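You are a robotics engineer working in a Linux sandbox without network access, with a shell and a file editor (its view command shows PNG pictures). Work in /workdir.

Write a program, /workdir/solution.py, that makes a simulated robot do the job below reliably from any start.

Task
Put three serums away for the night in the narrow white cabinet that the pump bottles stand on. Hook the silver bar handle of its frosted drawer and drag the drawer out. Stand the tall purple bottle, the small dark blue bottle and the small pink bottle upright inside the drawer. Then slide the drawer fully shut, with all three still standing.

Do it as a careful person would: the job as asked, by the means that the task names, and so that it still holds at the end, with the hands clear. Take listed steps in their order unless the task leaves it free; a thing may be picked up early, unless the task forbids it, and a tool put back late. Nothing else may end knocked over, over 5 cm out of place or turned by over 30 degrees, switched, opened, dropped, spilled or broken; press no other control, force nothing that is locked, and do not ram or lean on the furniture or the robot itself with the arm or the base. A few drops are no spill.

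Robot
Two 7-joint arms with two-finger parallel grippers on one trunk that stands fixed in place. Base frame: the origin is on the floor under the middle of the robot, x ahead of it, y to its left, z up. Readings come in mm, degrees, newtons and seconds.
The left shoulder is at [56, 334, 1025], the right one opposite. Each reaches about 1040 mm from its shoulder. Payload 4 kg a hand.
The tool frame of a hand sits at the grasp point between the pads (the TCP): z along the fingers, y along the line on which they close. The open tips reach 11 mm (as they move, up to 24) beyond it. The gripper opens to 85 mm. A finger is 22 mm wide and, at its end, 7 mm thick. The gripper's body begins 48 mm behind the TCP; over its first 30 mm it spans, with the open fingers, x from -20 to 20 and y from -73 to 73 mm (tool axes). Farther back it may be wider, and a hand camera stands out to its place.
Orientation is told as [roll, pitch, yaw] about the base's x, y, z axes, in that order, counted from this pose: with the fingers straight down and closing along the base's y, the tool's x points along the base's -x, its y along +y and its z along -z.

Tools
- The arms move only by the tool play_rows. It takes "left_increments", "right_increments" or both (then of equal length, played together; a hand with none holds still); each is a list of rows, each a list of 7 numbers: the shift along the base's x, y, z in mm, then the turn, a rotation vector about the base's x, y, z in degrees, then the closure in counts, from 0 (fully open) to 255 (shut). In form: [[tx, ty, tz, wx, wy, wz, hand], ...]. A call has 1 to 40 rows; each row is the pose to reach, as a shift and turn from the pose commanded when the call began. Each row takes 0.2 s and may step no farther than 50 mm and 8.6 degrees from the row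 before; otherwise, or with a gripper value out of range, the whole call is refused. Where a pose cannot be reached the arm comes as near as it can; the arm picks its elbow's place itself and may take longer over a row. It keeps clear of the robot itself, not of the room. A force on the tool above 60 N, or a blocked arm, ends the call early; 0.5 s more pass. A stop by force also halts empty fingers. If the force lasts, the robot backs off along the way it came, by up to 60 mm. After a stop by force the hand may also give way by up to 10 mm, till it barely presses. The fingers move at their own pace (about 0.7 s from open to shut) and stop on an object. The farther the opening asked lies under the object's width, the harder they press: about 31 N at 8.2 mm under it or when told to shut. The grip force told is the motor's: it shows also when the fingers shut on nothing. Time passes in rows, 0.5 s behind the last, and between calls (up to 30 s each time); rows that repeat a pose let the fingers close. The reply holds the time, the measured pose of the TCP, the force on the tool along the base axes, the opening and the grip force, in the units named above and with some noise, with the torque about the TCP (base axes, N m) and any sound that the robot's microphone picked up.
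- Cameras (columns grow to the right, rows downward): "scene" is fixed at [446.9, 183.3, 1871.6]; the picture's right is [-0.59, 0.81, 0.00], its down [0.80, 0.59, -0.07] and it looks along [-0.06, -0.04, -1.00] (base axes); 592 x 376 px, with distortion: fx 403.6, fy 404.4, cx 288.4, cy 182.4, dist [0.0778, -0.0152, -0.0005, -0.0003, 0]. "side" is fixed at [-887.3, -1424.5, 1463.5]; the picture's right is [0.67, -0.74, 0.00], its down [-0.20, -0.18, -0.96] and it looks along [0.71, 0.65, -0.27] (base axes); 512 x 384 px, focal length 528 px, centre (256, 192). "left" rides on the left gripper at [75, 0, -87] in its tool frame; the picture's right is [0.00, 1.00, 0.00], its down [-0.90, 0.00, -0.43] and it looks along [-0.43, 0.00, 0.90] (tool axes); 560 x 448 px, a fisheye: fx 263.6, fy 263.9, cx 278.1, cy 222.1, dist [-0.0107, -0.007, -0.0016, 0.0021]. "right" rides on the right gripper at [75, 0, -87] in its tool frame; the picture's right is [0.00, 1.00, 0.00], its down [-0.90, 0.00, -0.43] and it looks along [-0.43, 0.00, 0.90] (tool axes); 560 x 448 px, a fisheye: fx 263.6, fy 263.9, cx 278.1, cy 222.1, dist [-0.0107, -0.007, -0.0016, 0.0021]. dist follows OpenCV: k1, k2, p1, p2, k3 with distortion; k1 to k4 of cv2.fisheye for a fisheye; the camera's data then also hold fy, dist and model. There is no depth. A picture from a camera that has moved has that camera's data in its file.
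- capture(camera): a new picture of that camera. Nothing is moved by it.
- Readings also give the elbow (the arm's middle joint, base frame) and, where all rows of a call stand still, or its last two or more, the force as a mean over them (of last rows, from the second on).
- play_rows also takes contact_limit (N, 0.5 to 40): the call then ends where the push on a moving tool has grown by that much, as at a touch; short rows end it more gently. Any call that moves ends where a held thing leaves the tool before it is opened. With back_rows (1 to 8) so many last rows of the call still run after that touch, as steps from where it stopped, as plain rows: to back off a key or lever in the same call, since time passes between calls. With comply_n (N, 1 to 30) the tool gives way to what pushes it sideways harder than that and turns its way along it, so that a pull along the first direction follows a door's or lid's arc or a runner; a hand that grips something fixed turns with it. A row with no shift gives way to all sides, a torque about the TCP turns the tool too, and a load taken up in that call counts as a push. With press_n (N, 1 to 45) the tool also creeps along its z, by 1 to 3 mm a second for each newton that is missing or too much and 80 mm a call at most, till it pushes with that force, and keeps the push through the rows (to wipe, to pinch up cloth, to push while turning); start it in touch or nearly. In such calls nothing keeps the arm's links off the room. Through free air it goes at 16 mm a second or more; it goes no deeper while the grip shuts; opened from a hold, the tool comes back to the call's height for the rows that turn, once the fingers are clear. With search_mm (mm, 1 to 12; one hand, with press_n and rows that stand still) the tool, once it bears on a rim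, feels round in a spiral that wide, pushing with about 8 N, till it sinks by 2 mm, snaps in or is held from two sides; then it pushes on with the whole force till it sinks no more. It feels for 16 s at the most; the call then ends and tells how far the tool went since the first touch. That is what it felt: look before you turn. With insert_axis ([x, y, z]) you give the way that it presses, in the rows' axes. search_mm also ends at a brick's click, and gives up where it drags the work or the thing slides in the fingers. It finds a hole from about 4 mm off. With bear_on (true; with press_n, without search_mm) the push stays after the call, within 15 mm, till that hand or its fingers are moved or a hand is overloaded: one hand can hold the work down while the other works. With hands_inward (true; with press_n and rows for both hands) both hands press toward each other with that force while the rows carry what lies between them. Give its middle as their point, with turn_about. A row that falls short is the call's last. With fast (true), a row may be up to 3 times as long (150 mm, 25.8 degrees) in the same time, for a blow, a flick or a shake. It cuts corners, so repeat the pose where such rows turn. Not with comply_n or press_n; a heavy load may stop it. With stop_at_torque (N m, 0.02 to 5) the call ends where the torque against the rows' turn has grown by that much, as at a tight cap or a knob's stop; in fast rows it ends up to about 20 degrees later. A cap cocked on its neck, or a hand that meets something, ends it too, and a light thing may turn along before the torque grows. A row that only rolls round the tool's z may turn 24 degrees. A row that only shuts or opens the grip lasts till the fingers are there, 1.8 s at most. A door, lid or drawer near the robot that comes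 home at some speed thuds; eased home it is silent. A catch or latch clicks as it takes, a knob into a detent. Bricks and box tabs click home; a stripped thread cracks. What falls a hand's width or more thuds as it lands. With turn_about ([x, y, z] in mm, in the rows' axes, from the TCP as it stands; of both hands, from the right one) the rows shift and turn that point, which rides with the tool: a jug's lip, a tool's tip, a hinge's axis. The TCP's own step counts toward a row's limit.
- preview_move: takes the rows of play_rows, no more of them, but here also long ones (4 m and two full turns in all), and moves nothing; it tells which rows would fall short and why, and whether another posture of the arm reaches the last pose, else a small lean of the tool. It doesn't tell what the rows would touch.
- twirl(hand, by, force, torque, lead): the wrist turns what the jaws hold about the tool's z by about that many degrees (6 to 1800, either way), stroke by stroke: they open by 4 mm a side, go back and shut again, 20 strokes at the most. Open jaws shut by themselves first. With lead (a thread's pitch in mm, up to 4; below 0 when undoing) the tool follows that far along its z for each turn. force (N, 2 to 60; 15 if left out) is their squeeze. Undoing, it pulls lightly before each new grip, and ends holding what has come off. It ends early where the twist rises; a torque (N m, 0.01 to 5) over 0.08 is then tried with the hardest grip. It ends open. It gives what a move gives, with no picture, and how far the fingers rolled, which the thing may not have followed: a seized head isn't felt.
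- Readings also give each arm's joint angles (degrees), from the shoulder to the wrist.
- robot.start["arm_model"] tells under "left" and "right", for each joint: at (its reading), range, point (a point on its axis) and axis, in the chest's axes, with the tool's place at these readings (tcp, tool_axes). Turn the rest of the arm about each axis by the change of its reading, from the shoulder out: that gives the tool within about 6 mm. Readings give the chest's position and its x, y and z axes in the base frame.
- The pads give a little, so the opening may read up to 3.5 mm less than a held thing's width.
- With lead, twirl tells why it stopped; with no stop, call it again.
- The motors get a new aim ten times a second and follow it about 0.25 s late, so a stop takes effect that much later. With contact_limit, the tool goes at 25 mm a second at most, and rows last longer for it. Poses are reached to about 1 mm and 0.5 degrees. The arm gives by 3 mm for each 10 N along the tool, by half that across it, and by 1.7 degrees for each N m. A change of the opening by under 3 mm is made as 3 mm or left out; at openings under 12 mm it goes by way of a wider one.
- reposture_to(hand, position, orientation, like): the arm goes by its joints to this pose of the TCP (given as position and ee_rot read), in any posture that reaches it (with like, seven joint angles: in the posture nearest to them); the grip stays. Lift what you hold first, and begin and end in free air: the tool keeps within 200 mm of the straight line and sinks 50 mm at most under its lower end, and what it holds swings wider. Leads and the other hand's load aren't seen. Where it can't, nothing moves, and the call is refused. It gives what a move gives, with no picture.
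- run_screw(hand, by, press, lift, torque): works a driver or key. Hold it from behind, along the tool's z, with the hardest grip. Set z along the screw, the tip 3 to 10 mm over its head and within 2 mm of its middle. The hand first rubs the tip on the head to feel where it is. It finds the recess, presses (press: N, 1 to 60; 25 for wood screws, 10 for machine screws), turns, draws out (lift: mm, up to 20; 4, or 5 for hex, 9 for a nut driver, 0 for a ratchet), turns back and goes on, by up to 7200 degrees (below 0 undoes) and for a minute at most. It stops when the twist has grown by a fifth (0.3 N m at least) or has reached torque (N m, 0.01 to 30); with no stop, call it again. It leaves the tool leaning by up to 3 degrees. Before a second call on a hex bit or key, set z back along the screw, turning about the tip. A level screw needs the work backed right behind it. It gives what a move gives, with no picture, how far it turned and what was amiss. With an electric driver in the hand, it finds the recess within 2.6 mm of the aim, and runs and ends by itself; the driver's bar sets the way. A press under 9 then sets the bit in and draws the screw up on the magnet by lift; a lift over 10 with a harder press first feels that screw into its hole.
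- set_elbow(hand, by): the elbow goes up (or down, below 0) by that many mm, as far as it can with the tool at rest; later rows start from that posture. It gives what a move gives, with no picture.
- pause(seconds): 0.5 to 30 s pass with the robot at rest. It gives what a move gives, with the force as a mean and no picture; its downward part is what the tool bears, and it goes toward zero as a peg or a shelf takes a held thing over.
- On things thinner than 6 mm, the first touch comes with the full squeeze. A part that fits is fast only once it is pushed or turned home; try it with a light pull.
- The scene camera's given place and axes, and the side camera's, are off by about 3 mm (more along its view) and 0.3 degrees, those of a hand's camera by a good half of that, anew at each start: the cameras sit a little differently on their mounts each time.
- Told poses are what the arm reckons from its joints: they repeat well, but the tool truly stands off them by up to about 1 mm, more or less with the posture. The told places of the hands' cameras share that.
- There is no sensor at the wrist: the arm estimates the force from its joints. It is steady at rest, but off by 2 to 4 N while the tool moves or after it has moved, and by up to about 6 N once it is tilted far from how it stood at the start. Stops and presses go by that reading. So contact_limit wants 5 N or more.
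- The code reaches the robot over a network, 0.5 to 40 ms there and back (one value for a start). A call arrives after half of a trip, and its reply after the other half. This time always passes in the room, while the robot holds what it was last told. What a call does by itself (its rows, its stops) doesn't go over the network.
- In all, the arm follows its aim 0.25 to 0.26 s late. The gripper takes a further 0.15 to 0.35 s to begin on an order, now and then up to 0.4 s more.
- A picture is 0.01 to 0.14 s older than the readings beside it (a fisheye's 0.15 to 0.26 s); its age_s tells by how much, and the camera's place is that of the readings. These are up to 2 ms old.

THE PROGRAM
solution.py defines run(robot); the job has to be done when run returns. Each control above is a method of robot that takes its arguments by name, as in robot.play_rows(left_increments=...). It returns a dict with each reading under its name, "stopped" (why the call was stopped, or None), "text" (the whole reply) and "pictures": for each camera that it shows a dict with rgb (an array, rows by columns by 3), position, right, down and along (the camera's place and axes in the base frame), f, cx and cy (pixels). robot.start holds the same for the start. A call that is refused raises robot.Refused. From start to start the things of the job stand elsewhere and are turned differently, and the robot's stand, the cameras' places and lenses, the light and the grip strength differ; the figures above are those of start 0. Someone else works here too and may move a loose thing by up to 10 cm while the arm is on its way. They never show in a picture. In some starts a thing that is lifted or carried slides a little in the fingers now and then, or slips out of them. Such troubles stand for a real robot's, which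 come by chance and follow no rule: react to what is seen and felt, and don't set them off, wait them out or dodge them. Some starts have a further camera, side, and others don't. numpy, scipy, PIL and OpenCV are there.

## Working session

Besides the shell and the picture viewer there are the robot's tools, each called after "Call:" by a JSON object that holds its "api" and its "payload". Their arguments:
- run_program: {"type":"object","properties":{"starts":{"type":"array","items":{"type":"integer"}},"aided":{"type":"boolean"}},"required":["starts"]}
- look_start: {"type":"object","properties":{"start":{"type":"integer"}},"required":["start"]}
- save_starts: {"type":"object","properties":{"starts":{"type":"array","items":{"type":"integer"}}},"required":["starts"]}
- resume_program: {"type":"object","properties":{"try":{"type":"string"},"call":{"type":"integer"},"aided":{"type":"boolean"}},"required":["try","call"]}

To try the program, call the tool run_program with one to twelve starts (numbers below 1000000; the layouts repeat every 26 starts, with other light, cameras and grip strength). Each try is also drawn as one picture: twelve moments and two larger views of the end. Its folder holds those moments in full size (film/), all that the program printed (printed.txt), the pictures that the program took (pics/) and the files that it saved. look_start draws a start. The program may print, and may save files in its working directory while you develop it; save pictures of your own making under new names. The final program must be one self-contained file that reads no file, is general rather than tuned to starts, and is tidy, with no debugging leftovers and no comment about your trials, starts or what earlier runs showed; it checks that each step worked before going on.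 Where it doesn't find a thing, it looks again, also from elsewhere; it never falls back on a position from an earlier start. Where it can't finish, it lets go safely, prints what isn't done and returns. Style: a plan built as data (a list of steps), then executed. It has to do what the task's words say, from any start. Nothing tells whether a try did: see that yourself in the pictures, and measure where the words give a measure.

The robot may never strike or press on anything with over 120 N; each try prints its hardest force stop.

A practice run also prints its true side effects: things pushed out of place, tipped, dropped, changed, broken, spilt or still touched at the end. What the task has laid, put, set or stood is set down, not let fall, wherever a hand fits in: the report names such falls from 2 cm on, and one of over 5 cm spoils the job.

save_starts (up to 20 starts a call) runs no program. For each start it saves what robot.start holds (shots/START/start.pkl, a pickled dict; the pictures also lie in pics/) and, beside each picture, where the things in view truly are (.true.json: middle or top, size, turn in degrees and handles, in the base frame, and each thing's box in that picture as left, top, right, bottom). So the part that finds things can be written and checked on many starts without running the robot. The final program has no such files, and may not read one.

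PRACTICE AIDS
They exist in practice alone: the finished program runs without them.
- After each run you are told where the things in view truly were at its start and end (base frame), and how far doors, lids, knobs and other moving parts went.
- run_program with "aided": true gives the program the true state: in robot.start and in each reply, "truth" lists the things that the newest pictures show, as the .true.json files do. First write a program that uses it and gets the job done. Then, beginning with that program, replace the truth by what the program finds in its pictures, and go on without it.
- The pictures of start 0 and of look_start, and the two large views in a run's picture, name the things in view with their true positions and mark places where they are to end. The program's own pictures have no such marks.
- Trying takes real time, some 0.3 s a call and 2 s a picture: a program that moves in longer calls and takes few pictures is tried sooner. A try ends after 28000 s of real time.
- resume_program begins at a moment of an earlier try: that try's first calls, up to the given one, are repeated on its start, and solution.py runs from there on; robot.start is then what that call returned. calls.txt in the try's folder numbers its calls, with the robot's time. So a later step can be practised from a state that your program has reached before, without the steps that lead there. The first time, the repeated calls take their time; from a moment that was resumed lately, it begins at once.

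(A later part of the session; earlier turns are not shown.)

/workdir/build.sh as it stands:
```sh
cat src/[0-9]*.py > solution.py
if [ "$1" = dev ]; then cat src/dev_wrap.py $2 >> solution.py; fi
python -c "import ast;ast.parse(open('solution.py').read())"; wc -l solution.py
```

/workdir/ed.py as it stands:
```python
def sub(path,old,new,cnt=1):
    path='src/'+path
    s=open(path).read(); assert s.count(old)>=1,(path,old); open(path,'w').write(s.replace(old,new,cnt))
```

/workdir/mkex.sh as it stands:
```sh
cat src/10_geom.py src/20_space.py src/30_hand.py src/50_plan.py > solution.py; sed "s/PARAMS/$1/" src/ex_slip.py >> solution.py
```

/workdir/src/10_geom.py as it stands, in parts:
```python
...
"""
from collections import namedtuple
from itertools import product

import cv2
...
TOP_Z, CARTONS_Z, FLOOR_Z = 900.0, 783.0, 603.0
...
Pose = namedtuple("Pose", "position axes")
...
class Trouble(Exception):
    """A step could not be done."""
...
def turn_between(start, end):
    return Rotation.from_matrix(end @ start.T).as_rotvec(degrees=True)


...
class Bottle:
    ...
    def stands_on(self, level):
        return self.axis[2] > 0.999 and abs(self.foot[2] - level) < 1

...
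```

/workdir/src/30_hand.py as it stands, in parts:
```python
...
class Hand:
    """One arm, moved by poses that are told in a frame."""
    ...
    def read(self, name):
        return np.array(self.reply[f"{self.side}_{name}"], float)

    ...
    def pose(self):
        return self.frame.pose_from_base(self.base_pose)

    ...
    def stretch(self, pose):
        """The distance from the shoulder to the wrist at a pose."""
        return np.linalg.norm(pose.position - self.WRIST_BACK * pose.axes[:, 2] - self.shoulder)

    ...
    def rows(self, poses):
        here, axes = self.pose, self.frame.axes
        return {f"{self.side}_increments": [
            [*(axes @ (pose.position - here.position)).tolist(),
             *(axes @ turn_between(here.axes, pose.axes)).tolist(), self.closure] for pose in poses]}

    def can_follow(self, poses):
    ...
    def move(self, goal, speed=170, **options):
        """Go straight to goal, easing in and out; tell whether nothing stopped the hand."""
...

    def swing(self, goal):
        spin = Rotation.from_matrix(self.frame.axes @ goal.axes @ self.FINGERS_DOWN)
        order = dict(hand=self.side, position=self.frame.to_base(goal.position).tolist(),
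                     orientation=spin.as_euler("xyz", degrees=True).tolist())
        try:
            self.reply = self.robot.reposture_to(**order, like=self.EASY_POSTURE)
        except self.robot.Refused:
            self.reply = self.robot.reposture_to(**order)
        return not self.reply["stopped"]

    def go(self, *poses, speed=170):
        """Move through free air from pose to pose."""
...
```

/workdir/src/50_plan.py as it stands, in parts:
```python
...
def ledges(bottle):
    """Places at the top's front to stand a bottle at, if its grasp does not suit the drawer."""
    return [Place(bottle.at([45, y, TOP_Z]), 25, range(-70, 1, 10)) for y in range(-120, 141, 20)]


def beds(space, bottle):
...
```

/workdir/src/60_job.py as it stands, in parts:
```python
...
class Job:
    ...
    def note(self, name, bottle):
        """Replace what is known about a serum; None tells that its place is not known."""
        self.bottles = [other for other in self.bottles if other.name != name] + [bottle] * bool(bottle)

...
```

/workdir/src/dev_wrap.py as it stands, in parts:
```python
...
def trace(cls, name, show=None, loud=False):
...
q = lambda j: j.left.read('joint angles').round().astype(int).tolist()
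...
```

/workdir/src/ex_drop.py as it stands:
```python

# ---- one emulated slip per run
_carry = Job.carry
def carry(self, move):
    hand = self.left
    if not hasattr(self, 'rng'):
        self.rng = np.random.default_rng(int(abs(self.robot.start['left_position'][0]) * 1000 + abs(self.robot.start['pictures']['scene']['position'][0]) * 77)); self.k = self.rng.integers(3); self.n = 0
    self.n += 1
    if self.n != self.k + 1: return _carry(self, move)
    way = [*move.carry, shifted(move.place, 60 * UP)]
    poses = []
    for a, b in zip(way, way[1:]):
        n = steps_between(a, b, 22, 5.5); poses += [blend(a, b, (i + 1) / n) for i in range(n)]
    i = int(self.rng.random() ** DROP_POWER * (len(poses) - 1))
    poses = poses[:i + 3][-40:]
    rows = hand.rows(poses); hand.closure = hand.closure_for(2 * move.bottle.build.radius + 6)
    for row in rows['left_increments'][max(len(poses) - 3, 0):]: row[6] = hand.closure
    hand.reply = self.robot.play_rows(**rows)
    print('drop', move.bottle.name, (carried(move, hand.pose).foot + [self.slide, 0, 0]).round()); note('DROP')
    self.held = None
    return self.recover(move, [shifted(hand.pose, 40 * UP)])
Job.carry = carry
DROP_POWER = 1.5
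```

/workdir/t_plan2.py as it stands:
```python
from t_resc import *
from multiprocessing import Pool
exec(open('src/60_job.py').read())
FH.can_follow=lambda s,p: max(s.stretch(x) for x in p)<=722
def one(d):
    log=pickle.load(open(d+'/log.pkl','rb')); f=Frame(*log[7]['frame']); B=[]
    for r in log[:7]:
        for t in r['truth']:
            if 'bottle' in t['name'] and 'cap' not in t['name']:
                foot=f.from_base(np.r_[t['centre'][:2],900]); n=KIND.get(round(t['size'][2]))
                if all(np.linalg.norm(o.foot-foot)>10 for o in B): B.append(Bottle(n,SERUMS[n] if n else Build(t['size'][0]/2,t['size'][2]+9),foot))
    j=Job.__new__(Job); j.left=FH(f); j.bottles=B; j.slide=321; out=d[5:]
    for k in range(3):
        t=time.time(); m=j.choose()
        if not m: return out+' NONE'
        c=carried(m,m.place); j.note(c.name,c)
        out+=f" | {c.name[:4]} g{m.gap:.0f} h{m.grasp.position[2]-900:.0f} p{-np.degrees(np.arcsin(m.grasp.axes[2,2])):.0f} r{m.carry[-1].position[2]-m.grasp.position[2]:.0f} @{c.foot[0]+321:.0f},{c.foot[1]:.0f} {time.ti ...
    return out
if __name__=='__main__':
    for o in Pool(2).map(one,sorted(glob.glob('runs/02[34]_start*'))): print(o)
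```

```bash
cd /workdir && python - <<'E'
from ed import sub
sub('50_plan.py','''    """Places at the top's front to stand a bottle at, if its grasp does not suit the drawer."""
    return [''','''    """Places at the top's front to stand a bottle at, if its grasp does not suit the drawer."""
    if bottle.stands_on(TOP_Z) and bottle.foot[0] < 60:
        return []
    return [''')
sub('30_hand.py','''        try:
            self.reply = self.robot.reposture_to(**order, like=self.EASY_POSTURE)
        except self.robot.Refused:
            self.reply = self.robot.reposture_to(**order)
        return not self.reply["stopped"]
''','''        for posture in ({"like": self.EASY_POSTURE}, {}):
            with suppress(self.robot.Refused):
                self.reply = self.robot.reposture_to(**order, **posture)
                return not self.reply["stopped"]
        if not self.can_follow([goal]):
            raise Trouble(f"the {self.side} arm finds no way to turn its hand")
        return self.move(Pose(*goal), 110)
''')
sub('30_hand.py','''    def swing(self, goal):
''','''    def swing(self, goal):
        """Go to goal by the joints, or straight if they find no way; tell whether nothing stopped the hand."""
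''')
sub('10_geom.py','''from collections import namedtuple
''','''from collections import namedtuple
from contextlib import suppress
''')
E
sh build.sh dev src/ex_drop.py && sed -i 's/^DROP_POWER = 1.5/DROP_POWER = 0.45/' solution.py; python t_plan2.py | cut -c1-150
```

```text
1403 solution.py
023_start1 | purp g13 h95 p35 r60 @102,-85 1s | dark g11 h53 p35 r60 @170,-55 2s | pink g13 h53 p35 r60 @104,-22 4s
023_start101 | pink g12 h53 p40 r60 @102,-85 4s | dark g13 h53 p35 r60 @170,-55 3s | purp g15 h94 p25 r60 @104,-22 1s
023_start102 | purp g13 h95 p35 r60 @102,-85 1s | dark g13 h53 p35 r60 @170,-55 2s | pink g7 h70 p25 r60 @94,-22 3s
023_start103 | dark g11 h53 p35 r60 @102,-85 4s | pink g13 h53 p35 r60 @170,-55 4s | purp g5 h95 p35 r60 @104,-22 1s
023_start104 | purp g13 h95 p35 r60 @102,-85 1s | dark g13 h53 p35 r60 @170,-55 2s | pink g13 h53 p35 r60 @104,-22 2s
023_start105 | purp g13 h95 p35 r60 @102,-85 1s | dark g11 h53 p35 r60 @170,-55 2s | pink g13 h53 p35 r60 @104,-22 2s
023_start106 | purp g13 h95 p35 r60 @102,-85 2s | dark g13 h53 p35 r60 @170,-55 3s | pink g15 h70 p30 r60 @104,-22 3s
023_start107 | purp g13 h95 p35 r60 @102,-85 2s | dark g13 h52 p30 r60 @170,-55 2s | pink g13 h53 p35 r60 @104,-22 3s
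023_start108 | purp g13 h95 p35 r60 @102,-85 1s | dark g13 h53 p35 r60 @170,-55 2s | pink g13 h53 p35 r60 @104,-22 3s
023_start109 | purp g12 h114 p40 r60 @102,-85 2s | dark g13 h53 p35 r60 @170,-55 2s | pink g13 h53 p35 r60 @104,-22 3s
023_start110 | purp g13 h95 p35 r60 @102,-85 2s | dark g13 h53 p35 r60 @170,-55 2s | pink g13 h53 p35 r60 @104,-22 3s
023_start25 | dark g12 h53 p40 r60 @102,-85 3s | pink g13 h53 p35 r60 @170,-55 3s | purp g5 h95 p35 r60 @104,-22 1s
024_start111 | purp g13 h95 p35 r60 @102,-85 1s | dark g13 h53 p35 r60 @170,-55 2s | pink g13 h53 p35 r60 @104,-22 3s
024_start112 | purp g12 h94 p25 r60 @102,-85 1s | dark g13 h53 p35 r60 @170,-55 2s | pink g13 h53 p35 r60 @104,-22 3s
024_start113 | purp g13 h95 p35 r60 @102,-85 1s | dark g13 h53 p35 r60 @170,-55 2s | pink g13 h53 p35 r60 @104,-22 2s
024_start114 | purp g13 h95 p35 r60 @102,-85 2s | dark g13 h53 p35 r60 @170,-55 3s | pink g13 h53 p35 r60 @104,-22 3s
024_start115 | purp g13 h95 p35 r60 @102,-85 1s | dark g13 h53 p35 r60 @170,-55 2s | pink g12 h53 p35 r60 @104,-22 3s
024_start116 | purp g13 h95 p35 r60 @102,-85 1s | dark g13 h53 p35 r60 @170,-55 2s | pink g13 h53 p35 r60 @104,-22 2s
024_start117 | purp g13 h95 p30 r60 @102,-85 1s | pink g13 h53 p35 r60 @170,-55 4s | dark g13 h53 p35 r60 @104,-22 3s
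024_start118 | dark g11 h53 p35 r60 @102,-85 3s | purp g15 h94 p20 r60 @170,-55 1s | pink g12 h53 p35 r60 @104,-22 3s
024_start119 | purp g13 h95 p35 r60 @102,-85 1s | dark g13 h53 p35 r60 @170,-55 2s | pink g7 h70 p25 r60 @94,-22 3s
024_start120 | purp g12 h94 p25 r60 @102,-85 1s | dark g13 h53 p35 r60 @170,-55 2s | pink g13 h53 p35 r60 @104,-22 2s
024_start121 | dark g11 h53 p35 r60 @102,-85 4s | purp g13 h95 p35 r60 @170,-55 2s | pink g12 h53 p35 r60 @104,-22 3s
024_start122 | purp g13 h95 p30 r60 @102,-85 1s | dark g13 h53 p35 r60 @170,-55 2s | pink g13 h53 p35 r60 @104,-22 3s
```

Call:
{"api": "run_program", "payload": {"starts": [134,135], "aided": true}}

```text
start 134: the program ran to its end; ended at 362 s after 230 calls; force stops 0; side effects: serum tipped; serum was dropped, not set down; serum bottle was let fall 36 cm into its place; picture: runs/030_start134/film.png
truly, at the start (base frame, mm): serum cabinet drawer middle [900.0, 172.0, 647.0], slid to 0.0 (shut 0.0, open 330.0); serum bottle middle [738.0, 205.0, 982.0], turned 67.0 degrees; serum bottle middle [836.0, 101.0, 955.0], turned -135.0 degrees; serum bottle middle [868.0, 41.0, 958.0], turned 128.0 degrees; serum bottle cap middle [738.0, 205.0, 1051.0], turned 67.0 degrees
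truly, at the end (base frame, mm): serum cabinet drawer middle [672.0, -56.0, 647.0], slid to 321.8 (shut 0.0, open 330.0); serum bottle middle [666.0, -183.0, 685.0], turned 16.0 degrees; serum cabinet drawer inside top [703.0, -25.0, 603.0], turned -45.0 degrees; serum bottle middle [691.0, -115.0, 658.0], turned -142.0 degrees; serum bottle middle [631.0, -191.0, 618.0], turned 25.0 degrees; serum bottle cap middle [666.0, -183.0, 754.0], turned 16.0 degrees; serum bottle cap middle [691.0, -115.0, 703.0], turned -142.0 degrees; hydra serum box middle [695.0, 10.0, 693.0], turned -47.0 degrees; calm serum box middle [738.0, -33.0, 693.0], turned -43.0 degrees; firming serum box middle [652.0, 51.0, 693.0], turned -42.0 degrees; daily toner box middle [780.0, -76.0, 693.0], turned -46.0 degrees; serum bottle cap middle [870.0, 274.0, 1016.0], turned -53.0 degrees; serum bottle middle [870.0, 274.0, 963.0], turned -53.0 degrees; hydra serum box middle [754.0, 69.0, 693.0], turned -47.0 degrees; calm serum box middle [797.0, 27.0, 693.0], turned -48.0 degrees; firming serum box middle [714.0, 112.0, 693.0], turned -45.0 degrees
truly, parts that move: serum cabinet drawer slides from 0 (shut) to 330 (open) mm: 0 at the start, 0 to 321.9 on the way, 321.8 at the end; backrest release lever turns from 0 (shut) to 25 (open) degrees: -0 at the start, -0 to -0 on the way, -0 at the end
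drop pink [104. -21. 875.]
look_on_top  [5.6s]
recover pink  [7.7s]
look_on_top  [5.1s]
Stopped: the pink bottle is not in sight. Not done: stand the third serum in the drawer; slide the drawer shut; take the hand off the bar.

start 135: the program ran to its end; ended at 411 s after 236 calls; force stops 0; side effects: none; picture: runs/030_start135/film.png
truly, at the start (base frame, mm): serum cabinet drawer middle [829.0, 172.0, 647.0], slid to 0.0 (shut 0.0, open 330.0); serum bottle middle [807.0, 60.0, 982.0], turned -175.0 degrees; serum bottle middle [718.0, 54.0, 955.0], turned -135.0 degrees; serum bottle middle [701.0, 197.0, 958.0], turned -39.0 degrees; serum bottle cap middle [718.0, 54.0, 1000.0], turned -135.0 degrees; serum bottle cap middle [754.0, 228.0, 1016.0], turned -53.0 degrees; serum bottle middle [757.0, 148.0, 959.0], turned -55.0 degrees; serum bottle middle [754.0, 228.0, 963.0], turned -53.0 degrees; serum bottle cap middle [807.0, 60.0, 1051.0], turned -175.0 degrees; serum bottle middle [816.0, 177.0, 965.0], turned -57.0 degrees; cleanser bottle cap middle [841.0, 301.0, 1053.0], turned -41.0 degrees; serum bottle middle [845.0, 130.0, 966.0], turned -41.0 degrees
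truly, at the end (base frame, mm): serum cabinet drawer middle [829.0, 172.0, 647.0], slid to 0.0 (shut 0.0, open 330.0); serum bottle middle [827.0, 53.0, 685.0], turned 57.0 degrees; serum bottle middle [847.0, 114.0, 658.0], turned -148.0 degrees; serum bottle middle [780.0, 91.0, 661.0], turned -120.0 degrees; serum bottle cap middle [827.0, 53.0, 754.0], turned 57.0 degrees; serum bottle cap middle [847.0, 114.0, 703.0], turned -148.0 degrees; serum bottle cap middle [754.0, 228.0, 1016.0], turned -53.0 degrees; serum bottle middle [757.0, 148.0, 959.0], turned -55.0 degrees; cleanser bottle cap middle [841.0, 301.0, 1053.0], turned -41.0 degrees; hydra serum box middle [852.0, 238.0, 693.0], turned -47.0 degrees; calm serum box middle [895.0, 195.0, 693.0], turned -43.0 degrees; firming serum box middle [809.0, 279.0, 693.0], turned -42.0 degrees; daily toner box middle [937.0, 151.0, 693.0], turned -45.0 degrees; serum bottle cap middle [879.0, 345.0, 1048.0], turned -50.0 degrees; serum bottle middle [754.0, 228.0, 963.0], turned -53.0 degrees; serum bottle middle [845.0, 130.0, 966.0], turned -41.0 degrees
truly, parts that move: serum cabinet drawer slides from 0 (shut) to 330 (open) mm: 0 at the start, 0 to 323.8 on the way, 0 at the end; backrest release lever turns from 0 (shut) to 25 (open) degrees: -0 at the start, -0 to -0 on the way, -0 at the end
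look_on_top  [2.8s]
drop purple [146. -83. 960.]
recover purple  [1.9s]
come_to_fallen purple True q[-119, -78, -141, 63, -29, 22, -31] [0.1s]
The three serums stand in the drawer, and it is shut.
```

```bash
cd /workdir && grep -B3 "sight_neighbours.*False" runs/030_start135/out.txt runs/029_start138/out.txt | cut -c1-140; sh build.sh && awk 'length>120{print FNR": "length}' solution.py; grep -c -i -E "truth|pickle|DROP" solution.py; md5sum solution.py; cp solution.py final_v1.py
```

```text
runs/030_start135/out.txt-drag_to 320.3 w11.6 [0.0s]
runs/030_start135/out.txt-choose purple [106.7 -62.5 900. ]  gap 12 h 114 yaw -69 pitch 40 away [ 0.  0. 60.] place [102.6 -80.4 716.7] p40 
runs/030_start135/out.txt-   near dark blue [6.9 3.9 0. ] 0.57
runs/030_start135/out.txt:sight_neighbours purple False [0.1s]
--
runs/029_start138/out.txt-   near dark blue [-0.3  0.9  0. ] 1.47
runs/029_start138/out.txt-   near dark blue [ 0.6 -0.6  0. ] 1.27
runs/029_start138/out.txt-   near [ 275.4 -125.6  900. ] [2.9 1.9 0. ] 0.69
runs/029_start138/out.txt:sight_neighbours dark blue False [0.1s]
1298 solution.py
0
920ad6bd71a3eba1d015a74a826532aa  solution.py
```

Call:
{"api": "run_program", "payload": {"starts": [5200,5201,5202,5203,5204,5205,5206,5207,5208,5209,5210,5211]}}

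```text
start 5200: the program ran to its end; ended at 310 s after 164 calls; force stops 0; side effects: none; picture: runs/031_start5200/film.png
truly, at the start (base frame, mm): serum cabinet drawer middle [829.0, 172.0, 647.0], slid to 0.0 (shut 0.0, open 330.0); serum bottle middle [661.0, 151.0, 982.0], turned 42.0 degrees; serum bottle middle [706.0, 114.0, 955.0], turned -135.0 degrees; serum bottle middle [868.0, -8.0, 958.0], turned -64.0 degrees; serum bottle cap middle [661.0, 151.0, 1051.0], turned 42.0 degrees; serum bottle cap middle [706.0, 114.0, 1000.0], turned -135.0 degrees; serum bottle cap middle [742.0, 288.0, 1016.0], turned -53.0 degrees; serum bottle middle [745.0, 209.0, 959.0], turned -55.0 degrees; serum bottle middle [742.0, 288.0, 963.0], turned -53.0 degrees; serum bottle middle [804.0, 237.0, 965.0], turned -57.0 degrees
truly, at the end (base frame, mm): serum cabinet drawer middle [829.0, 172.0, 647.0], slid to -0.0 (shut 0.0, open 330.0); serum bottle middle [820.0, 45.0, 685.0], turned 3.0 degrees; serum bottle middle [845.0, 114.0, 658.0], turned -152.0 degrees; serum bottle middle [777.0, 91.0, 661.0], turned -110.0 degrees; serum bottle cap middle [820.0, 45.0, 754.0], turned 3.0 degrees; serum bottle cap middle [845.0, 114.0, 703.0], turned -152.0 degrees; serum bottle cap middle [742.0, 288.0, 1016.0], turned -53.0 degrees; cleanser bottle cap middle [829.0, 361.0, 1053.0], turned -41.0 degrees; serum bottle middle [742.0, 288.0, 963.0], turned -53.0 degrees; hydra serum box middle [852.0, 238.0, 693.0], turned -47.0 degrees; calm serum box middle [895.0, 195.0, 693.0], turned -43.0 degrees; firming serum box middle [809.0, 279.0, 693.0], turned -42.0 degrees; serum bottle cap middle [866.0, 405.0, 1048.0], turned -50.0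 degrees; daily toner box middle [936.0, 151.0, 693.0], turned -46.0 degrees; serum bottle middle [745.0, 209.0, 959.0], turned -55.0 degrees; cleanser bottle middle [829.0, 361.0, 984.0], turned -41.0 degrees
truly, parts that move: serum cabinet drawer slides from 0 (shut) to 330 (open) mm: 0 at the start, 0 to 321.6 on the way, -0 at the end; backrest release lever turns from 0 (shut) to 25 (open) degrees: -0 at the start, -0 to -0 on the way, -0 at the end
The three serums stand in the drawer, and it is shut.

start 5201: the program ran to its end; ended at 162 s after 94 calls; force stops 0; side effects: none; picture: runs/031_start5201/film.png
truly, at the start (base frame, mm): serum cabinet drawer middle [829.0, 172.0, 647.0], slid to 0.0 (shut 0.0, open 330.0); serum bottle middle [672.0, 165.0, 982.0], turned 176.0 degrees; serum bottle middle [793.0, 129.0, 955.0], turned -135.0 degrees; serum bottle middle [789.0, 69.0, 958.0], turned 48.0 degrees; serum bottle cap middle [672.0, 165.0, 1051.0], turned 176.0 degrees
truly, at the end (base frame, mm): serum cabinet drawer middle [602.0, -55.0, 647.0], slid to 321.4 (shut 0.0, open 330.0); serum bottle middle [593.0, -181.0, 685.0], turned 131.0 degrees; serum cabinet drawer inside top [633.0, -25.0, 603.0], turned -45.0 degrees; serum bottle middle [793.0, 129.0, 955.0], turned -135.0 degrees; serum bottle middle [789.0, 69.0, 958.0], turned 48.0 degrees; serum bottle cap middle [793.0, 129.0, 1000.0], turned -135.0 degrees; serum bottle cap middle [593.0, -181.0, 754.0], turned 131.0 degrees; serum bottle middle [832.0, 223.0, 959.0], turned -55.0 degrees; serum bottle cap middle [829.0, 303.0, 1016.0], turned -53.0 degrees; serum bottle middle [921.0, 205.0, 966.0], turned -41.0 degrees; serum bottle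 middle [891.0, 252.0, 965.0], turned -57.0 degrees; serum bottle middle [829.0, 303.0, 963.0], turned -53.0 degrees; serum bottle middle [981.0, 141.0, 986.0], turned -42.0 degrees; hydra serum box middle [624.0, 10.0, 693.0], turned -47.0 degrees; calm serum box middle [668.0, -32.0, 693.0], turned -43.0 degrees; firming serum box middle [582.0, 51.0, 693.0], turned -42.0 degrees
truly, parts that move: serum cabinet drawer slides from 0 (shut) to 330 (open) mm: 0 at the start, 0 to 321.4 on the way, 321.4 at the end; backrest release lever turns from 0 (shut) to 25 (open) degrees: -0 at the start, -0 to -0 on the way, -0 at the end
Stopped: the left hand did not get to its place. Not done: stand the second serum in the drawer; stand the third serum in the drawer; slide the drawer shut; take the hand off the bar.

start 5202: the program ran to its end; ended at 295 s after 163 calls; force stops 0; side effects: none; picture: runs/031_start5202/film.png
truly, at the start (base frame, mm): serum cabinet drawer middle [935.0, 137.0, 647.0], slid to 0.0 (shut 0.0, open 330.0); serum bottle middle [757.0, 166.0, 982.0], turned -163.0 degrees; serum bottle middle [803.0, 88.0, 955.0], turned -135.0 degrees; serum bottle middle [950.0, -32.0, 958.0], turned -81.0 degrees; serum bottle cap middle [757.0, 166.0, 1051.0], turned -163.0 degrees
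truly, at the end (base frame, mm): serum cabinet drawer middle [935.0, 137.0, 647.0], slid to -0.0 (shut 0.0, open 330.0); serum bottle middle [926.0, 10.0, 685.0], turned 150.0 degrees; serum bottle middle [952.0, 78.0, 658.0], turned -153.0 degrees; serum bottle middle [883.0, 55.0, 661.0], turned -127.0 degrees; serum bottle cap middle [926.0, 10.0, 754.0], turned 150.0 degrees; serum bottle cap middle [952.0, 78.0, 703.0], turned -153.0 degrees; hydra serum box middle [958.0, 202.0, 693.0], turned -47.0 degrees; calm serum box middle [1001.0, 160.0, 693.0], turned -43.0 degrees; daily toner box middle [1042.0, 116.0, 693.0], turned -46.0 degrees; firming serum box middle [915.0, 243.0, 693.0], turned -42.0 degrees; serum bottle middle [842.0, 182.0, 959.0], turned -55.0 degrees; serum bottle cap middle [839.0, 261.0, 1016.0], turned -53.0 degrees; serum bottle middle [930.0, 164.0, 966.0], turned -41.0 degrees; serum bottle middle [839.0, 261.0, 963.0], turned -53.0 degrees; cleanser bottle cap middle [927.0, 335.0, 1053.0], turned -41.0 degrees; serum bottle middle [901.0, 211.0, 965.0], turned -57.0 degrees
truly, parts that move: serum cabinet drawer slides from 0 (shut) to 330 (open) mm: 0 at the start, 0 to 320.6 on the way, -0 at the end; backrest release lever turns from 0 (shut) to 25 (open) degrees: -0 at the start, -0 to -0 on the way, -0 at the end
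The three serums stand in the drawer, and it is shut.

start 5203: the program ran to its end; ended at 293 s after 164 calls; force stops 0; side effects: none; picture: runs/031_start5203/film.png
truly, at the start (base frame, mm): serum cabinet drawer middle [900.0, 172.0, 647.0], slid to 0.0 (shut 0.0, open 330.0); serum bottle middle [876.0, -18.0, 982.0], turned -150.0 degrees; serum bottle middle [866.0, 131.0, 955.0], turned -135.0 degrees; serum bottle middle [752.0, 163.0, 958.0], turned 79.0 degrees
truly, at the end (base frame, mm): serum cabinet drawer middle [900.0, 172.0, 647.0], slid to 0.0 (shut 0.0, open 330.0); serum bottle middle [890.0, 46.0, 685.0], turned 171.0 degrees; serum bottle middle [918.0, 114.0, 658.0], turned 159.0 degrees; serum bottle middle [847.0, 91.0, 661.0], turned 24.0 degrees; serum bottle cap middle [890.0, 46.0, 754.0], turned 171.0 degrees; serum bottle cap middle [918.0, 114.0, 703.0], turned 159.0 degrees; hydra serum box middle [922.0, 238.0, 693.0], turned -47.0 degrees; calm serum box middle [965.0, 195.0, 693.0], turned -43.0 degrees; firming serum box middle [880.0, 279.0, 693.0], turned -42.0 degrees; daily toner box middle [1007.0, 151.0, 693.0], turned -46.0 degrees; serum bottle cap middle [902.0, 305.0, 1016.0], turned -53.0 degrees; serum bottle middle [905.0, 225.0, 959.0], turned -55.0 degrees; hydra serum box middle [982.0, 296.0, 693.0], turned -47.0 degrees; calm serum box middle [1024.0, 255.0, 693.0], turned -48.0 degrees; firming serum box middle [941.0, 340.0, 693.0], turned -45.0 degrees; daily toner box middle [1067.0, 214.0, 693.0], turned -47.0 degrees
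truly, parts that move: serum cabinet drawer slides from 0 (shut) to 330 (open) mm: 0 at the start, 0 to 322.2 on the way, 0 at the end; backrest release lever turns from 0 (shut) to 25 (open) degrees: -0 at the start, -0 to -0 on the way, -0 at the end
The three serums stand in the drawer, and it is shut.

start 5204: the program ran to its end; ended at 294 s after 164 calls; force stops 0; side effects: none; picture: runs/031_start5204/film.png
truly, at the start (base frame, mm): serum cabinet drawer middle [900.0, 172.0, 647.0], slid to 0.0 (shut 0.0, open 330.0); serum bottle middle [738.0, 205.0, 982.0], turned 66.0 degrees; serum bottle middle [836.0, 100.0, 955.0], turned -135.0 degrees; serum bottle middle [868.0, 41.0, 958.0], turned 128.0 degrees; serum bottle cap middle [738.0, 205.0, 1051.0], turned 66.0 degrees
truly, at the end (base frame, mm): serum cabinet drawer middle [900.0, 172.0, 647.0], slid to -0.0 (shut 0.0, open 330.0); serum bottle middle [889.0, 44.0, 685.0], turned 16.0 degrees; serum bottle middle [917.0, 113.0, 658.0], turned -143.0 degrees; serum bottle middle [847.0, 91.0, 661.0], turned 78.0 degrees; serum bottle cap middle [889.0, 44.0, 754.0], turned 16.0 degrees; serum bottle cap middle [917.0, 113.0, 703.0], turned -143.0 degrees; hydra serum box middle [922.0, 237.0, 693.0], turned -48.0 degrees; calm serum box middle [965.0, 195.0, 693.0], turned -43.0 degrees; firming serum box middle [880.0, 279.0, 693.0], turned -42.0 degrees; daily toner box middle [1007.0, 151.0, 693.0], turned -46.0 degrees; serum bottle middle [875.0, 194.0, 959.0], turned -55.0 degrees; serum bottle cap middle [870.0, 274.0, 1016.0], turned -53.0 degrees; serum bottle middle [962.0, 176.0, 966.0], turned -41.0 degrees; serum bottle middle [870.0, 274.0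, 963.0], turned -53.0 degrees; hydra serum box middle [982.0, 296.0, 693.0], turned -47.0 degrees; serum bottle middle [933.0, 223.0, 965.0], turned -57.0 degrees
truly, parts that move: serum cabinet drawer slides from 0 (shut) to 330 (open) mm: 0 at the start, 0 to 321.7 on the way, -0 at the end; backrest release lever turns from 0 (shut) to 25 (open) degrees: -0 at the start, -0 to -0 on the way, -0 at the end
The three serums stand in the drawer, and it is shut.

start 5205: the program ran to its end; ended at 322 s after 196 calls; force stops 0; side effects: none; picture: runs/031_start5205/film.png
truly, at the start (base frame, mm): serum cabinet drawer middle [829.0, 172.0, 647.0], slid to 0.0 (shut 0.0, open 330.0); serum bottle middle [807.0, 60.0, 982.0], turned -175.0 degrees; serum bottle middle [718.0, 54.0, 955.0], turned -135.0 degrees; serum bottle middle [701.0, 197.0, 958.0], turned -39.0 degrees; serum bottle cap middle [754.0, 228.0, 1016.0], turned -53.0 degrees; serum bottle cap middle [718.0, 54.0, 1000.0], turned -135.0 degrees; serum bottle middle [754.0, 228.0, 963.0], turned -53.0 degrees; serum bottle middle [757.0, 148.0, 959.0], turned -55.0 degrees; serum bottle cap middle [807.0, 60.0, 1051.0], turned -175.0 degrees; serum bottle middle [816.0, 177.0, 965.0], turned -57.0 degrees; cleanser bottle cap middle [841.0, 301.0, 1053.0], turned -41.0 degrees
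truly, at the end (base frame, mm): serum cabinet drawer middle [829.0, 172.0, 647.0], slid to -0.0 (shut 0.0, open 330.0); serum bottle middle [818.0, 45.0, 685.0], turned 156.0 degrees; serum bottle middle [847.0, 112.0, 658.0], turned -149.0 degrees; serum bottle middle [777.0, 89.0, 661.0], turned -116.0 degrees; serum bottle cap middle [818.0, 45.0, 754.0], turned 156.0 degrees; serum bottle cap middle [847.0, 112.0, 703.0], turned -149.0 degrees; serum bottle cap middle [754.0, 228.0, 1016.0], turned -53.0 degrees; serum bottle middle [757.0, 148.0, 959.0], turned -55.0 degrees; cleanser bottle cap middle [841.0, 301.0, 1053.0], turned -41.0 degrees; hydra serum box middle [852.0, 237.0, 693.0], turned -48.0 degrees; calm serum box middle [895.0, 195.0, 693.0], turned -43.0 degrees; firming serum box middle [809.0, 279.0, 693.0], turned -42.0 degrees; daily toner box middle [936.0, 151.0, 693.0], turned -46.0 degrees; serum bottle cap middle [879.0, 344.0, 1048.0], turned -50.0 degrees; serum bottle middle [754.0, 228.0, 963.0], turned -53.0 degrees; serum bottle middle [845.0, 129.0, 966.0], turned -41.0 degrees
truly, parts that move: serum cabinet drawer slides from 0 (shut) to 330 (open) mm: 0 at the start, 0 to 321.7 on the way, -0 at the end; backrest release lever turns from 0 (shut) to 25 (open) degrees: -0 at the start, -0 to -0 on the way, -0 at the end
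The three serums stand in the drawer, and it is shut.

start 5206: the program ran to its end; ended at 293 s after 164 calls; force stops 0; side effects: none; picture: runs/031_start5206/film.png
truly, at the start (base frame, mm): serum cabinet drawer middle [900.0, 172.0, 647.0], slid to 0.0 (shut 0.0, open 330.0); serum bottle middle [846.0, 3.0, 982.0], turned -114.0 degrees; serum bottle middle [864.0, 129.0, 955.0], turned -135.0 degrees; serum bottle middle [938.0, 1.0, 958.0], turned 106.0 degrees
truly, at the end (base frame, mm): serum cabinet drawer middle [900.0, 172.0, 647.0], slid to 0.0 (shut 0.0, open 330.0); serum bottle middle [891.0, 44.0, 685.0], turned -152.0 degrees; serum bottle middle [918.0, 113.0, 658.0], turned -157.0 degrees; serum bottle middle [848.0, 91.0, 661.0], turned 63.0 degrees; serum bottle cap middle [891.0, 44.0, 754.0], turned -152.0 degrees; serum bottle cap middle [918.0, 113.0, 703.0], turned -157.0 degrees; hydra serum box middle [922.0, 237.0, 693.0], turned -48.0 degrees; calm serum box middle [965.0, 195.0, 693.0], turned -43.0 degrees; firming serum box middle [880.0, 279.0, 693.0], turned -42.0 degrees; daily toner box middle [1007.0, 151.0, 693.0], turned -46.0 degrees; serum bottle cap middle [899.0, 303.0, 1016.0], turned -53.0 degrees; serum bottle middle [903.0, 223.0, 959.0], turned -55.0 degrees; hydra serum box middle [982.0, 296.0, 693.0], turned -47.0 degrees; calm serum box middle [1025.0, 254.0, 693.0], turned -48.0 degrees; daily toner box middle [1067.0, 213.0, 693.0], turned -47.0 degrees; firming serum box middle [941.0, 340.0, 693.0], turned -45.0 degrees
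truly, parts that move: serum cabinet drawer slides from 0 (shut) to 330 (open) mm: 0 at the start, 0 to 320 on the way, 0 at the end; backrest release lever turns from 0 (shut) to 25 (open) degrees: -0 at the start, -0 to -0 on the way, -0 at the end
The three serums stand in the drawer, and it is shut.

start 5207: the program ran to its end; ended at 288 s after 163 calls; force stops 0; side effects: none; picture: runs/031_start5207/film.png
truly, at the start (base frame, mm): serum cabinet drawer middle [865.0, 207.0, 647.0], slid to 0.0 (shut 0.0, open 330.0); serum bottle middle [652.0, 212.0, 982.0], turned -71.0 degrees; serum bottle middle [729.0, 162.0, 955.0], turned -135.0 degrees; serum bottle middle [815.0, 131.0, 958.0], turned 55.0 degrees; serum bottle cap middle [652.0, 212.0, 1051.0], turned -71.0 degrees; serum bottle cap middle [729.0, 162.0, 1000.0], turned -135.0 degrees; serum bottle cap middle [764.0, 336.0, 1016.0], turned -53.0 degrees; serum bottle middle [768.0, 256.0, 959.0], turned -55.0 degrees; serum bottle middle [764.0, 336.0, 963.0], turned -53.0 degrees
truly, at the end (base frame, mm): serum cabinet drawer middle [865.0, 207.0, 647.0], slid to -0.0 (shut 0.0, open 330.0); serum bottle middle [855.0, 80.0, 685.0], turned -121.0 degrees; serum bottle middle [882.0, 148.0, 658.0], turned -161.0 degrees; serum bottle middle [813.0, 125.0, 661.0], turned 2.0 degrees; serum bottle cap middle [855.0, 80.0, 754.0], turned -121.0 degrees; serum bottle cap middle [882.0, 148.0, 703.0], turned -161.0 degrees; serum bottle cap middle [764.0, 336.0, 1016.0], turned -53.0 degrees; cleanser bottle cap middle [852.0, 410.0, 1053.0], turned -41.0 degrees; serum bottle middle [764.0, 336.0, 963.0], turned -53.0 degrees; hydra serum box middle [887.0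, 273.0, 693.0], turned -47.0 degrees; calm serum box middle [930.0, 230.0, 693.0], turned -43.0 degrees; firming serum box middle [844.0, 314.0, 693.0], turned -42.0 degrees; daily toner box middle [972.0, 187.0, 693.0], turned -46.0 degrees; serum bottle middle [768.0, 256.0, 959.0], turned -55.0 degrees; serum bottle cap middle [889.0, 453.0, 1048.0], turned -50.0 degrees; serum bottle middle [827.0, 285.0, 965.0], turned -57.0 degrees
truly, parts that move: serum cabinet drawer slides from 0 (shut) to 330 (open) mm: 0 at the start, 0 to 321.1 on the way, -0 at the end; backrest release lever turns from 0 (shut) to 25 (open) degrees: -0 at the start, -0 to -0 on the way, -0 at the end
The three serums stand in the drawer, and it is shut.

start 5208: the program ran to its end; ended at 287 s after 163 calls; force stops 0; side effects: none; picture: runs/031_start5208/film.png
truly, at the start (base frame, mm): serum cabinet drawer middle [900.0, 172.0, 647.0], slid to 0.0 (shut 0.0, open 330.0); serum bottle middle [866.0, 57.0, 982.0], turned -38.0 degrees; serum bottle middle [860.0, 125.0, 955.0], turned -135.0 degrees; serum bottle middle [786.0, 217.0, 958.0], turned -15.0 degrees
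truly, at the end (base frame, mm): serum cabinet drawer middle [900.0, 172.0, 647.0], slid to -0.0 (shut 0.0, open 330.0); serum bottle middle [891.0, 46.0, 685.0], turned -120.0 degrees; serum bottle middle [918.0, 115.0, 658.0], turned 179.0 degrees; serum bottle middle [849.0, 91.0, 661.0], turned -75.0 degrees; serum bottle cap middle [891.0, 46.0, 754.0], turned -120.0 degrees; serum bottle cap middle [918.0, 115.0, 703.0], turned 179.0 degrees; hydra serum box middle [922.0, 238.0, 693.0], turned -47.0 degrees; calm serum box middle [965.0, 195.0, 693.0], turned -43.0 degrees; firming serum box middle [880.0, 279.0, 693.0], turned -42.0 degrees; daily toner box middle [1007.0, 151.0, 693.0], turned -46.0 degrees; serum bottle middle [899.0, 219.0, 959.0], turned -55.0 degrees; serum bottle cap middle [894.0, 298.0, 1016.0], turned -53.0 degrees; hydra serum box middle [982.0, 296.0, 693.0], turned -47.0 degrees; calm serum box middle [1024.0, 255.0, 693.0], turned -48.0 degrees; firming serum box middle [941.0, 340.0, 693.0], turned -45.0 degrees; daily toner box middle [1067.0, 214.0, 693.0], turned -47.0 degrees
truly, parts that move: serum cabinet drawer slides from 0 (shut) to 330 (open) mm: 0 at the start, 0 to 321.9 on the way, -0 at the end; backrest release lever turns from 0 (shut) to 25 (open) degrees: -0 at the start, -0 to -0 on the way, -0 at the end
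The three serums stand in the drawer, and it is shut.

start 5209: the program ran to its end; ended at 331 s after 199 calls; force stops 0; side effects: none; picture: runs/031_start5209/film.png
truly, at the start (base frame, mm): serum cabinet drawer middle [900.0, 172.0, 647.0], slid to 0.0 (shut 0.0, open 330.0); serum bottle middle [817.0, 174.0, 982.0], turned 109.0 degrees; serum bottle middle [853.0, 118.0, 955.0], turned -135.0 degrees; serum bottle middle [863.0, -16.0, 958.0], turned -125.0 degrees; serum bottle cap middle [817.0, 174.0, 1051.0], turned 109.0 degrees
truly, at the end (base frame, mm): serum cabinet drawer middle [900.0, 172.0, 647.0], slid to -0.0 (shut 0.0, open 330.0); serum bottle middle [891.0, 44.0, 685.0], turned 75.0 degrees; serum bottle middle [918.0, 113.0, 658.0], turned -158.0 degrees; serum bottle middle [849.0, 91.0, 661.0], turned -172.0 degrees; serum bottle cap middle [891.0, 44.0, 754.0], turned 75.0 degrees; serum bottle cap middle [918.0, 113.0, 703.0], turned -158.0 degrees; hydra serum box middle [922.0, 238.0, 693.0], turned -47.0 degrees; calm serum box middle [965.0, 195.0, 693.0], turned -43.0 degrees; firming serum box middle [880.0, 279.0, 693.0], turned -42.0 degrees; daily toner box middle [1007.0, 151.0, 693.0], turned -46.0 degrees; serum bottle middle [892.0, 212.0, 959.0], turned -55.0 degrees; serum bottle cap middle [889.0, 292.0, 1016.0], turned -53.0 degrees; hydra serum box middle [982.0, 296.0, 693.0], turned -47.0 degrees; calm serum box middle [1024.0, 255.0, 693.0], turned -48.0 degrees; serum bottle middle [889.0, 292.0, 963.0], turned -53.0 degrees; daily toner box middle [1067.0, 214.0, 693.0], turned -47.0 degrees
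truly, parts that move: serum cabinet drawer slides from 0 (shut) to 330 (open) mm: 0 at the start, 0 to 321.7 on the way, -0 at the end; backrest release lever turns from 0 (shut) to 25 (open) degrees: -0 at the start, -0 to -0 on the way, -0 at the end
The three serums stand in the drawer, and it is shut.

start 5210: the program ran to its end; ended at 289 s after 164 calls; force stops 0; side effects: none; picture: runs/031_start5210/film.png
truly, at the start (base frame, mm): serum cabinet drawer middle [900.0, 172.0, 647.0], slid to 0.0 (shut 0.0, open 330.0); serum bottle middle [724.0, 205.0, 982.0], turned 88.0 degrees; serum bottle middle [777.0, 114.0, 955.0], turned -135.0 degrees; serum bottle middle [901.0, 106.0, 958.0], turned 173.0 degrees; serum bottle cap middle [724.0, 205.0, 1051.0], turned 88.0 degrees; serum bottle cap middle [777.0, 114.0, 1000.0], turned -135.0 degrees; serum bottle cap middle [813.0, 287.0, 1016.0], turned -53.0 degrees; serum bottle middle [816.0, 208.0, 959.0], turned -55.0 degrees; serum bottle middle [813.0, 287.0, 963.0], turned -53.0 degrees
truly, at the end (base frame, mm): serum cabinet drawer middle [900.0, 172.0, 647.0], slid to 0.0 (shut 0.0, open 330.0); serum bottle middle [892.0, 46.0, 685.0], turned 38.0 degrees; serum bottle middle [919.0, 115.0, 658.0], turned -155.0 degrees; serum bottle middle [849.0, 91.0, 661.0], turned 102.0 degrees; serum bottle cap middle [892.0, 46.0, 754.0], turned 38.0 degrees; serum bottle cap middle [919.0, 115.0, 703.0], turned -155.0 degrees; serum bottle cap middle [813.0, 287.0, 1016.0], turned -53.0 degrees; hydra serum box middle [922.0, 237.0, 693.0], turned -48.0 degrees; calm serum box middle [965.0, 195.0, 693.0], turned -43.0 degrees; firming serum box middle [880.0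, 279.0, 693.0], turned -42.0 degrees; daily toner box middle [1007.0, 151.0, 693.0], turned -46.0 degrees; serum bottle middle [816.0, 208.0, 959.0], turned -55.0 degrees; serum bottle middle [813.0, 287.0, 963.0], turned -53.0 degrees; cleanser bottle cap middle [901.0, 361.0, 1053.0], turned -41.0 degrees; serum bottle middle [904.0, 190.0, 966.0], turned -41.0 degrees; serum bottle middle [875.0, 237.0, 965.0], turned -57.0 degrees
truly, parts that move: serum cabinet drawer slides from 0 (shut) to 330 (open) mm: 0 at the start, 0 to 320.1 on the way, 0 at the end; backrest release lever turns from 0 (shut) to 25 (open) degrees: -0 at the start, -0 to -0 on the way, -0 at the end
The three serums stand in the drawer, and it is shut.

start 5211: the program ran to its end; ended at 289 s after 164 calls; force stops 0; side effects: none; picture: runs/031_start5211/film.png
truly, at the start (base frame, mm): serum cabinet drawer middle [935.0, 207.0, 647.0], slid to 0.0 (shut 0.0, open 330.0); serum bottle middle [768.0, 238.0, 982.0], turned 114.0 degrees; serum bottle middle [818.0, 83.0, 955.0], turned -135.0 degrees; serum bottle middle [877.0, 117.0, 958.0], turned 144.0 degrees; serum bottle cap middle [768.0, 238.0, 1051.0], turned 114.0 degrees; serum bottle cap middle [818.0, 83.0, 1000.0], turned -135.0 degrees; serum bottle cap middle [853.0, 256.0, 1016.0], turned -53.0 degrees
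truly, at the end (base frame, mm): serum cabinet drawer middle [935.0, 207.0, 647.0], slid to 0.0 (shut 0.0, open 330.0); serum bottle middle [924.0, 81.0, 685.0], turned 61.0 degrees; serum bottle middle [950.0, 149.0, 658.0], turned -171.0 degrees; serum bottle middle [881.0, 126.0, 661.0], turned 44.0 degrees; serum bottle cap middle [924.0, 81.0, 754.0], turned 61.0 degrees; serum bottle cap middle [950.0, 149.0, 703.0], turned -171.0 degrees; serum bottle middle [857.0, 177.0, 959.0], turned -55.0 degrees; hydra serum box middle [958.0, 273.0, 693.0], turned -48.0 degrees; calm serum box middle [1001.0, 230.0, 693.0], turned -43.0 degrees; firming serum box middle [915.0, 314.0, 693.0], turned -42.0 degrees; daily toner box middle [1042.0, 186.0, 693.0], turned -46.0 degrees; serum bottle middle [945.0, 158.0, 966.0], turned -41.0 degrees; serum bottle middle [853.0, 256.0, 963.0], turned -53.0 degrees; serum bottle middle [915.0, 205.0, 965.0], turned -57.0 degrees; serum bottle cap middle [853.0, 256.0, 1016.0], turned -53.0 degrees; serum bottle middle [1006.0, 95.0, 986.0], turned -42.0 degrees
truly, parts that move: serum cabinet drawer slides from 0 (shut) to 330 (open) mm: 0 at the start, 0 to 323 on the way, 0 at the end; backrest release lever turns from 0 (shut) to 25 (open) degrees: -0 at the start, -0 to -0 on the way, -0 at the end
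The three serums stand in the drawer, and it is shut.
```

```bash
cd /workdir; tail -22 runs/031_start5201/calls.txt | cut -c1-330; ls runs/031_start5201
```

```text
73 144.6 s reposture_to
74 146.6 s preview_move
75 147.0 s preview_move
76 147.3 s preview_move
77 147.6 s preview_move
78 147.8 s preview_move
79 148.1 s preview_move
80 148.3 s preview_move
81 148.6 s preview_move
82 148.9 s preview_move
83 149.1 s preview_move
84 149.4 s preview_move
85 149.6 s preview_move
86 149.9 s preview_move
87 150.2 s preview_move
88 150.4 s preview_move
89 152.4 s preview_move
90 152.5 s preview_move
91 157.1 s play_rows
92 157.8 s play_rows
93 159.4 s play_rows
94 161.7 s play_rows
calls.txt
film
film.png
pics
printed.txt
solution.py
```

View /workdir/runs/031_start5201/film.png

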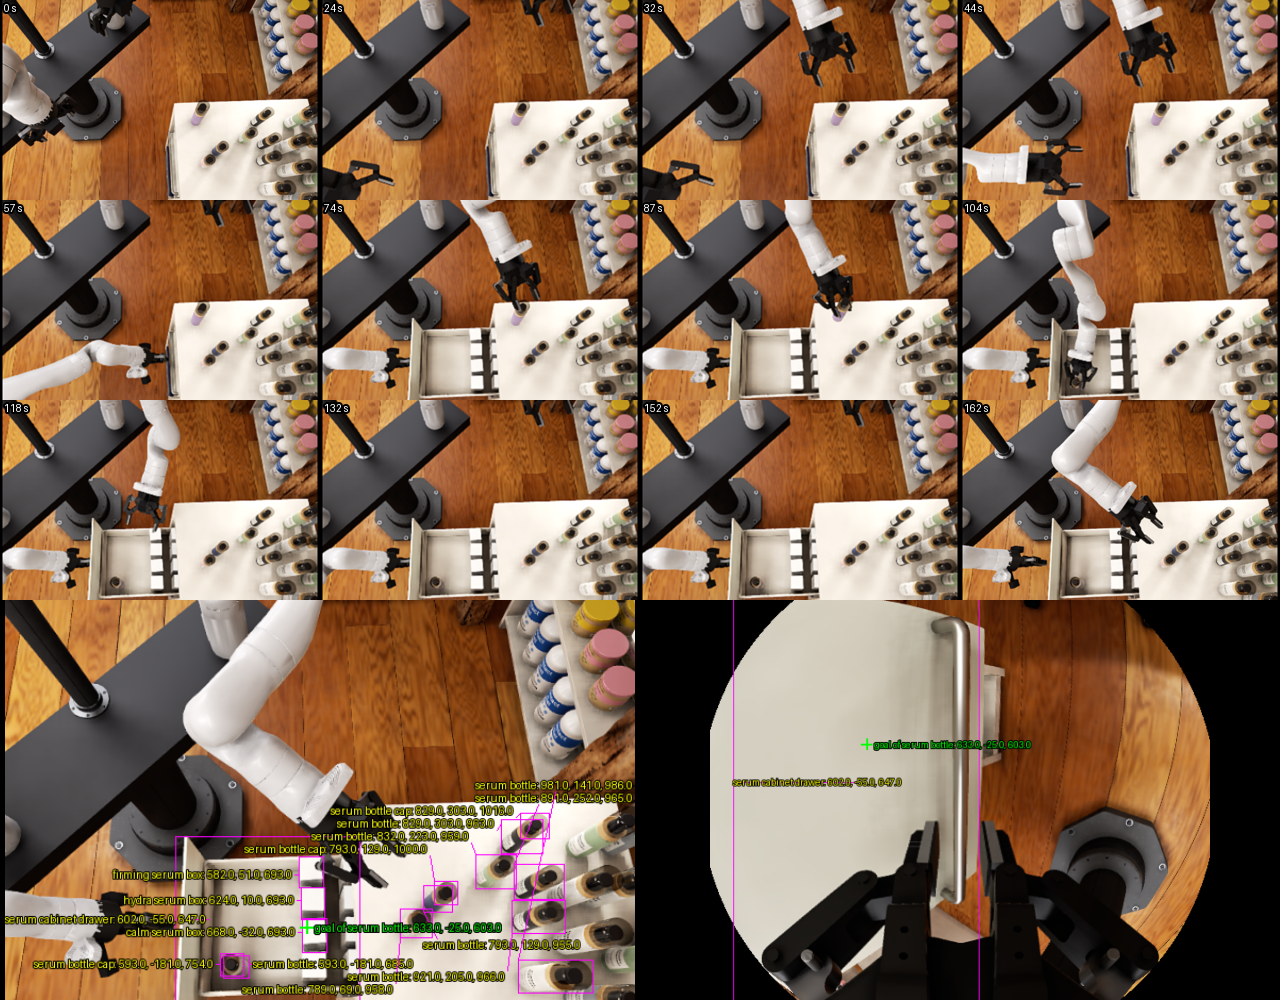

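```bash
cd /workdir && cat > src/ex_joint.py <<'E'

trace(Job, 'rest_left', lambda j, a, r: f"q{q(j)} elbow {j.left.read('elbow')}")
_cf = Hand.can_follow
def cf(self, poses):
    r = _cf(self, poses)
    if not r and max(self.stretch(p) for p in poses) <= self.REACH + 4:
        try: t = self.robot.preview_move(**self.rows(poses))['text']
        except self.robot.Refused as e: t = str(e)
        note('   cannot', [p.position.round().tolist() for p in poses][:3], t[:420].replace('\n', ' | '))
    return r
Hand.can_follow = cf
_go = Hand.go
def go(self, *poses, **k):
    try: _go(self, *poses, **k)
    except Trouble:
        note('GO', [(p.position, self.pose.position - p.position, turn_between(p.axes, self.pose.axes)) for p in poses], self.reply['text'][:900]); raise
Hand.go = go
E
sh build.sh dev src/ex_joint.py
```

```text
1397 solution.py
```

Call:
{"api": "run_program", "payload": {"starts": [5201], "aided": true}}

```text
start 5201: the program ran to its end; ended at 294 s after 164 calls; force stops 0; side effects: none; picture: runs/032_start5201/film.png
truly, at the start (base frame, mm): serum cabinet drawer middle [829.0, 172.0, 647.0], slid to 0.0 (shut 0.0, open 330.0); serum bottle middle [672.0, 165.0, 982.0], turned 176.0 degrees; serum bottle middle [793.0, 129.0, 955.0], turned -135.0 degrees; serum bottle middle [789.0, 69.0, 958.0], turned 48.0 degrees; serum bottle cap middle [672.0, 165.0, 1051.0], turned 176.0 degrees
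truly, at the end (base frame, mm): serum cabinet drawer middle [829.0, 172.0, 647.0], slid to -0.0 (shut 0.0, open 330.0); serum bottle middle [820.0, 45.0, 685.0], turned 131.0 degrees; serum bottle middle [847.0, 114.0, 658.0], turned -120.0 degrees; serum bottle middle [777.0, 92.0, 661.0], turned -1.0 degrees; serum bottle cap middle [820.0, 45.0, 754.0], turned 131.0 degrees; serum bottle cap middle [847.0, 114.0, 703.0], turned -120.0 degrees; hydra serum box middle [852.0, 238.0, 693.0], turned -47.0 degrees; calm serum box middle [895.0, 195.0, 693.0], turned -43.0 degrees; serum bottle cap middle [829.0, 303.0, 1016.0], turned -53.0 degrees; firming serum box middle [809.0, 279.0, 693.0], turned -42.0 degrees; daily toner box middle [936.0, 151.0, 693.0], turned -46.0 degrees; serum bottle middle [829.0, 303.0, 963.0], turned -53.0 degrees; cleanser bottle cap middle [916.0, 376.0, 1053.0], turned -41.0 degrees; serum bottle middle [832.0, 223.0, 959.0], turned -55.0 degrees; hydra serum box middle [911.0, 296.0, 693.0], turned -47.0 degrees; calm serum box middle [954.0, 255.0, 693.0], turned -48.0 degrees
truly, parts that move: serum cabinet drawer slides from 0 (shut) to 330 (open) mm: 0 at the start, 0 to 321.1 on the way, -0 at the end; backrest release lever turns from 0 (shut) to 25 (open) degrees: -0 at the start, -0 to -0 on the way, -0 at the end
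The three serums stand in the drawer, and it is shut.
```

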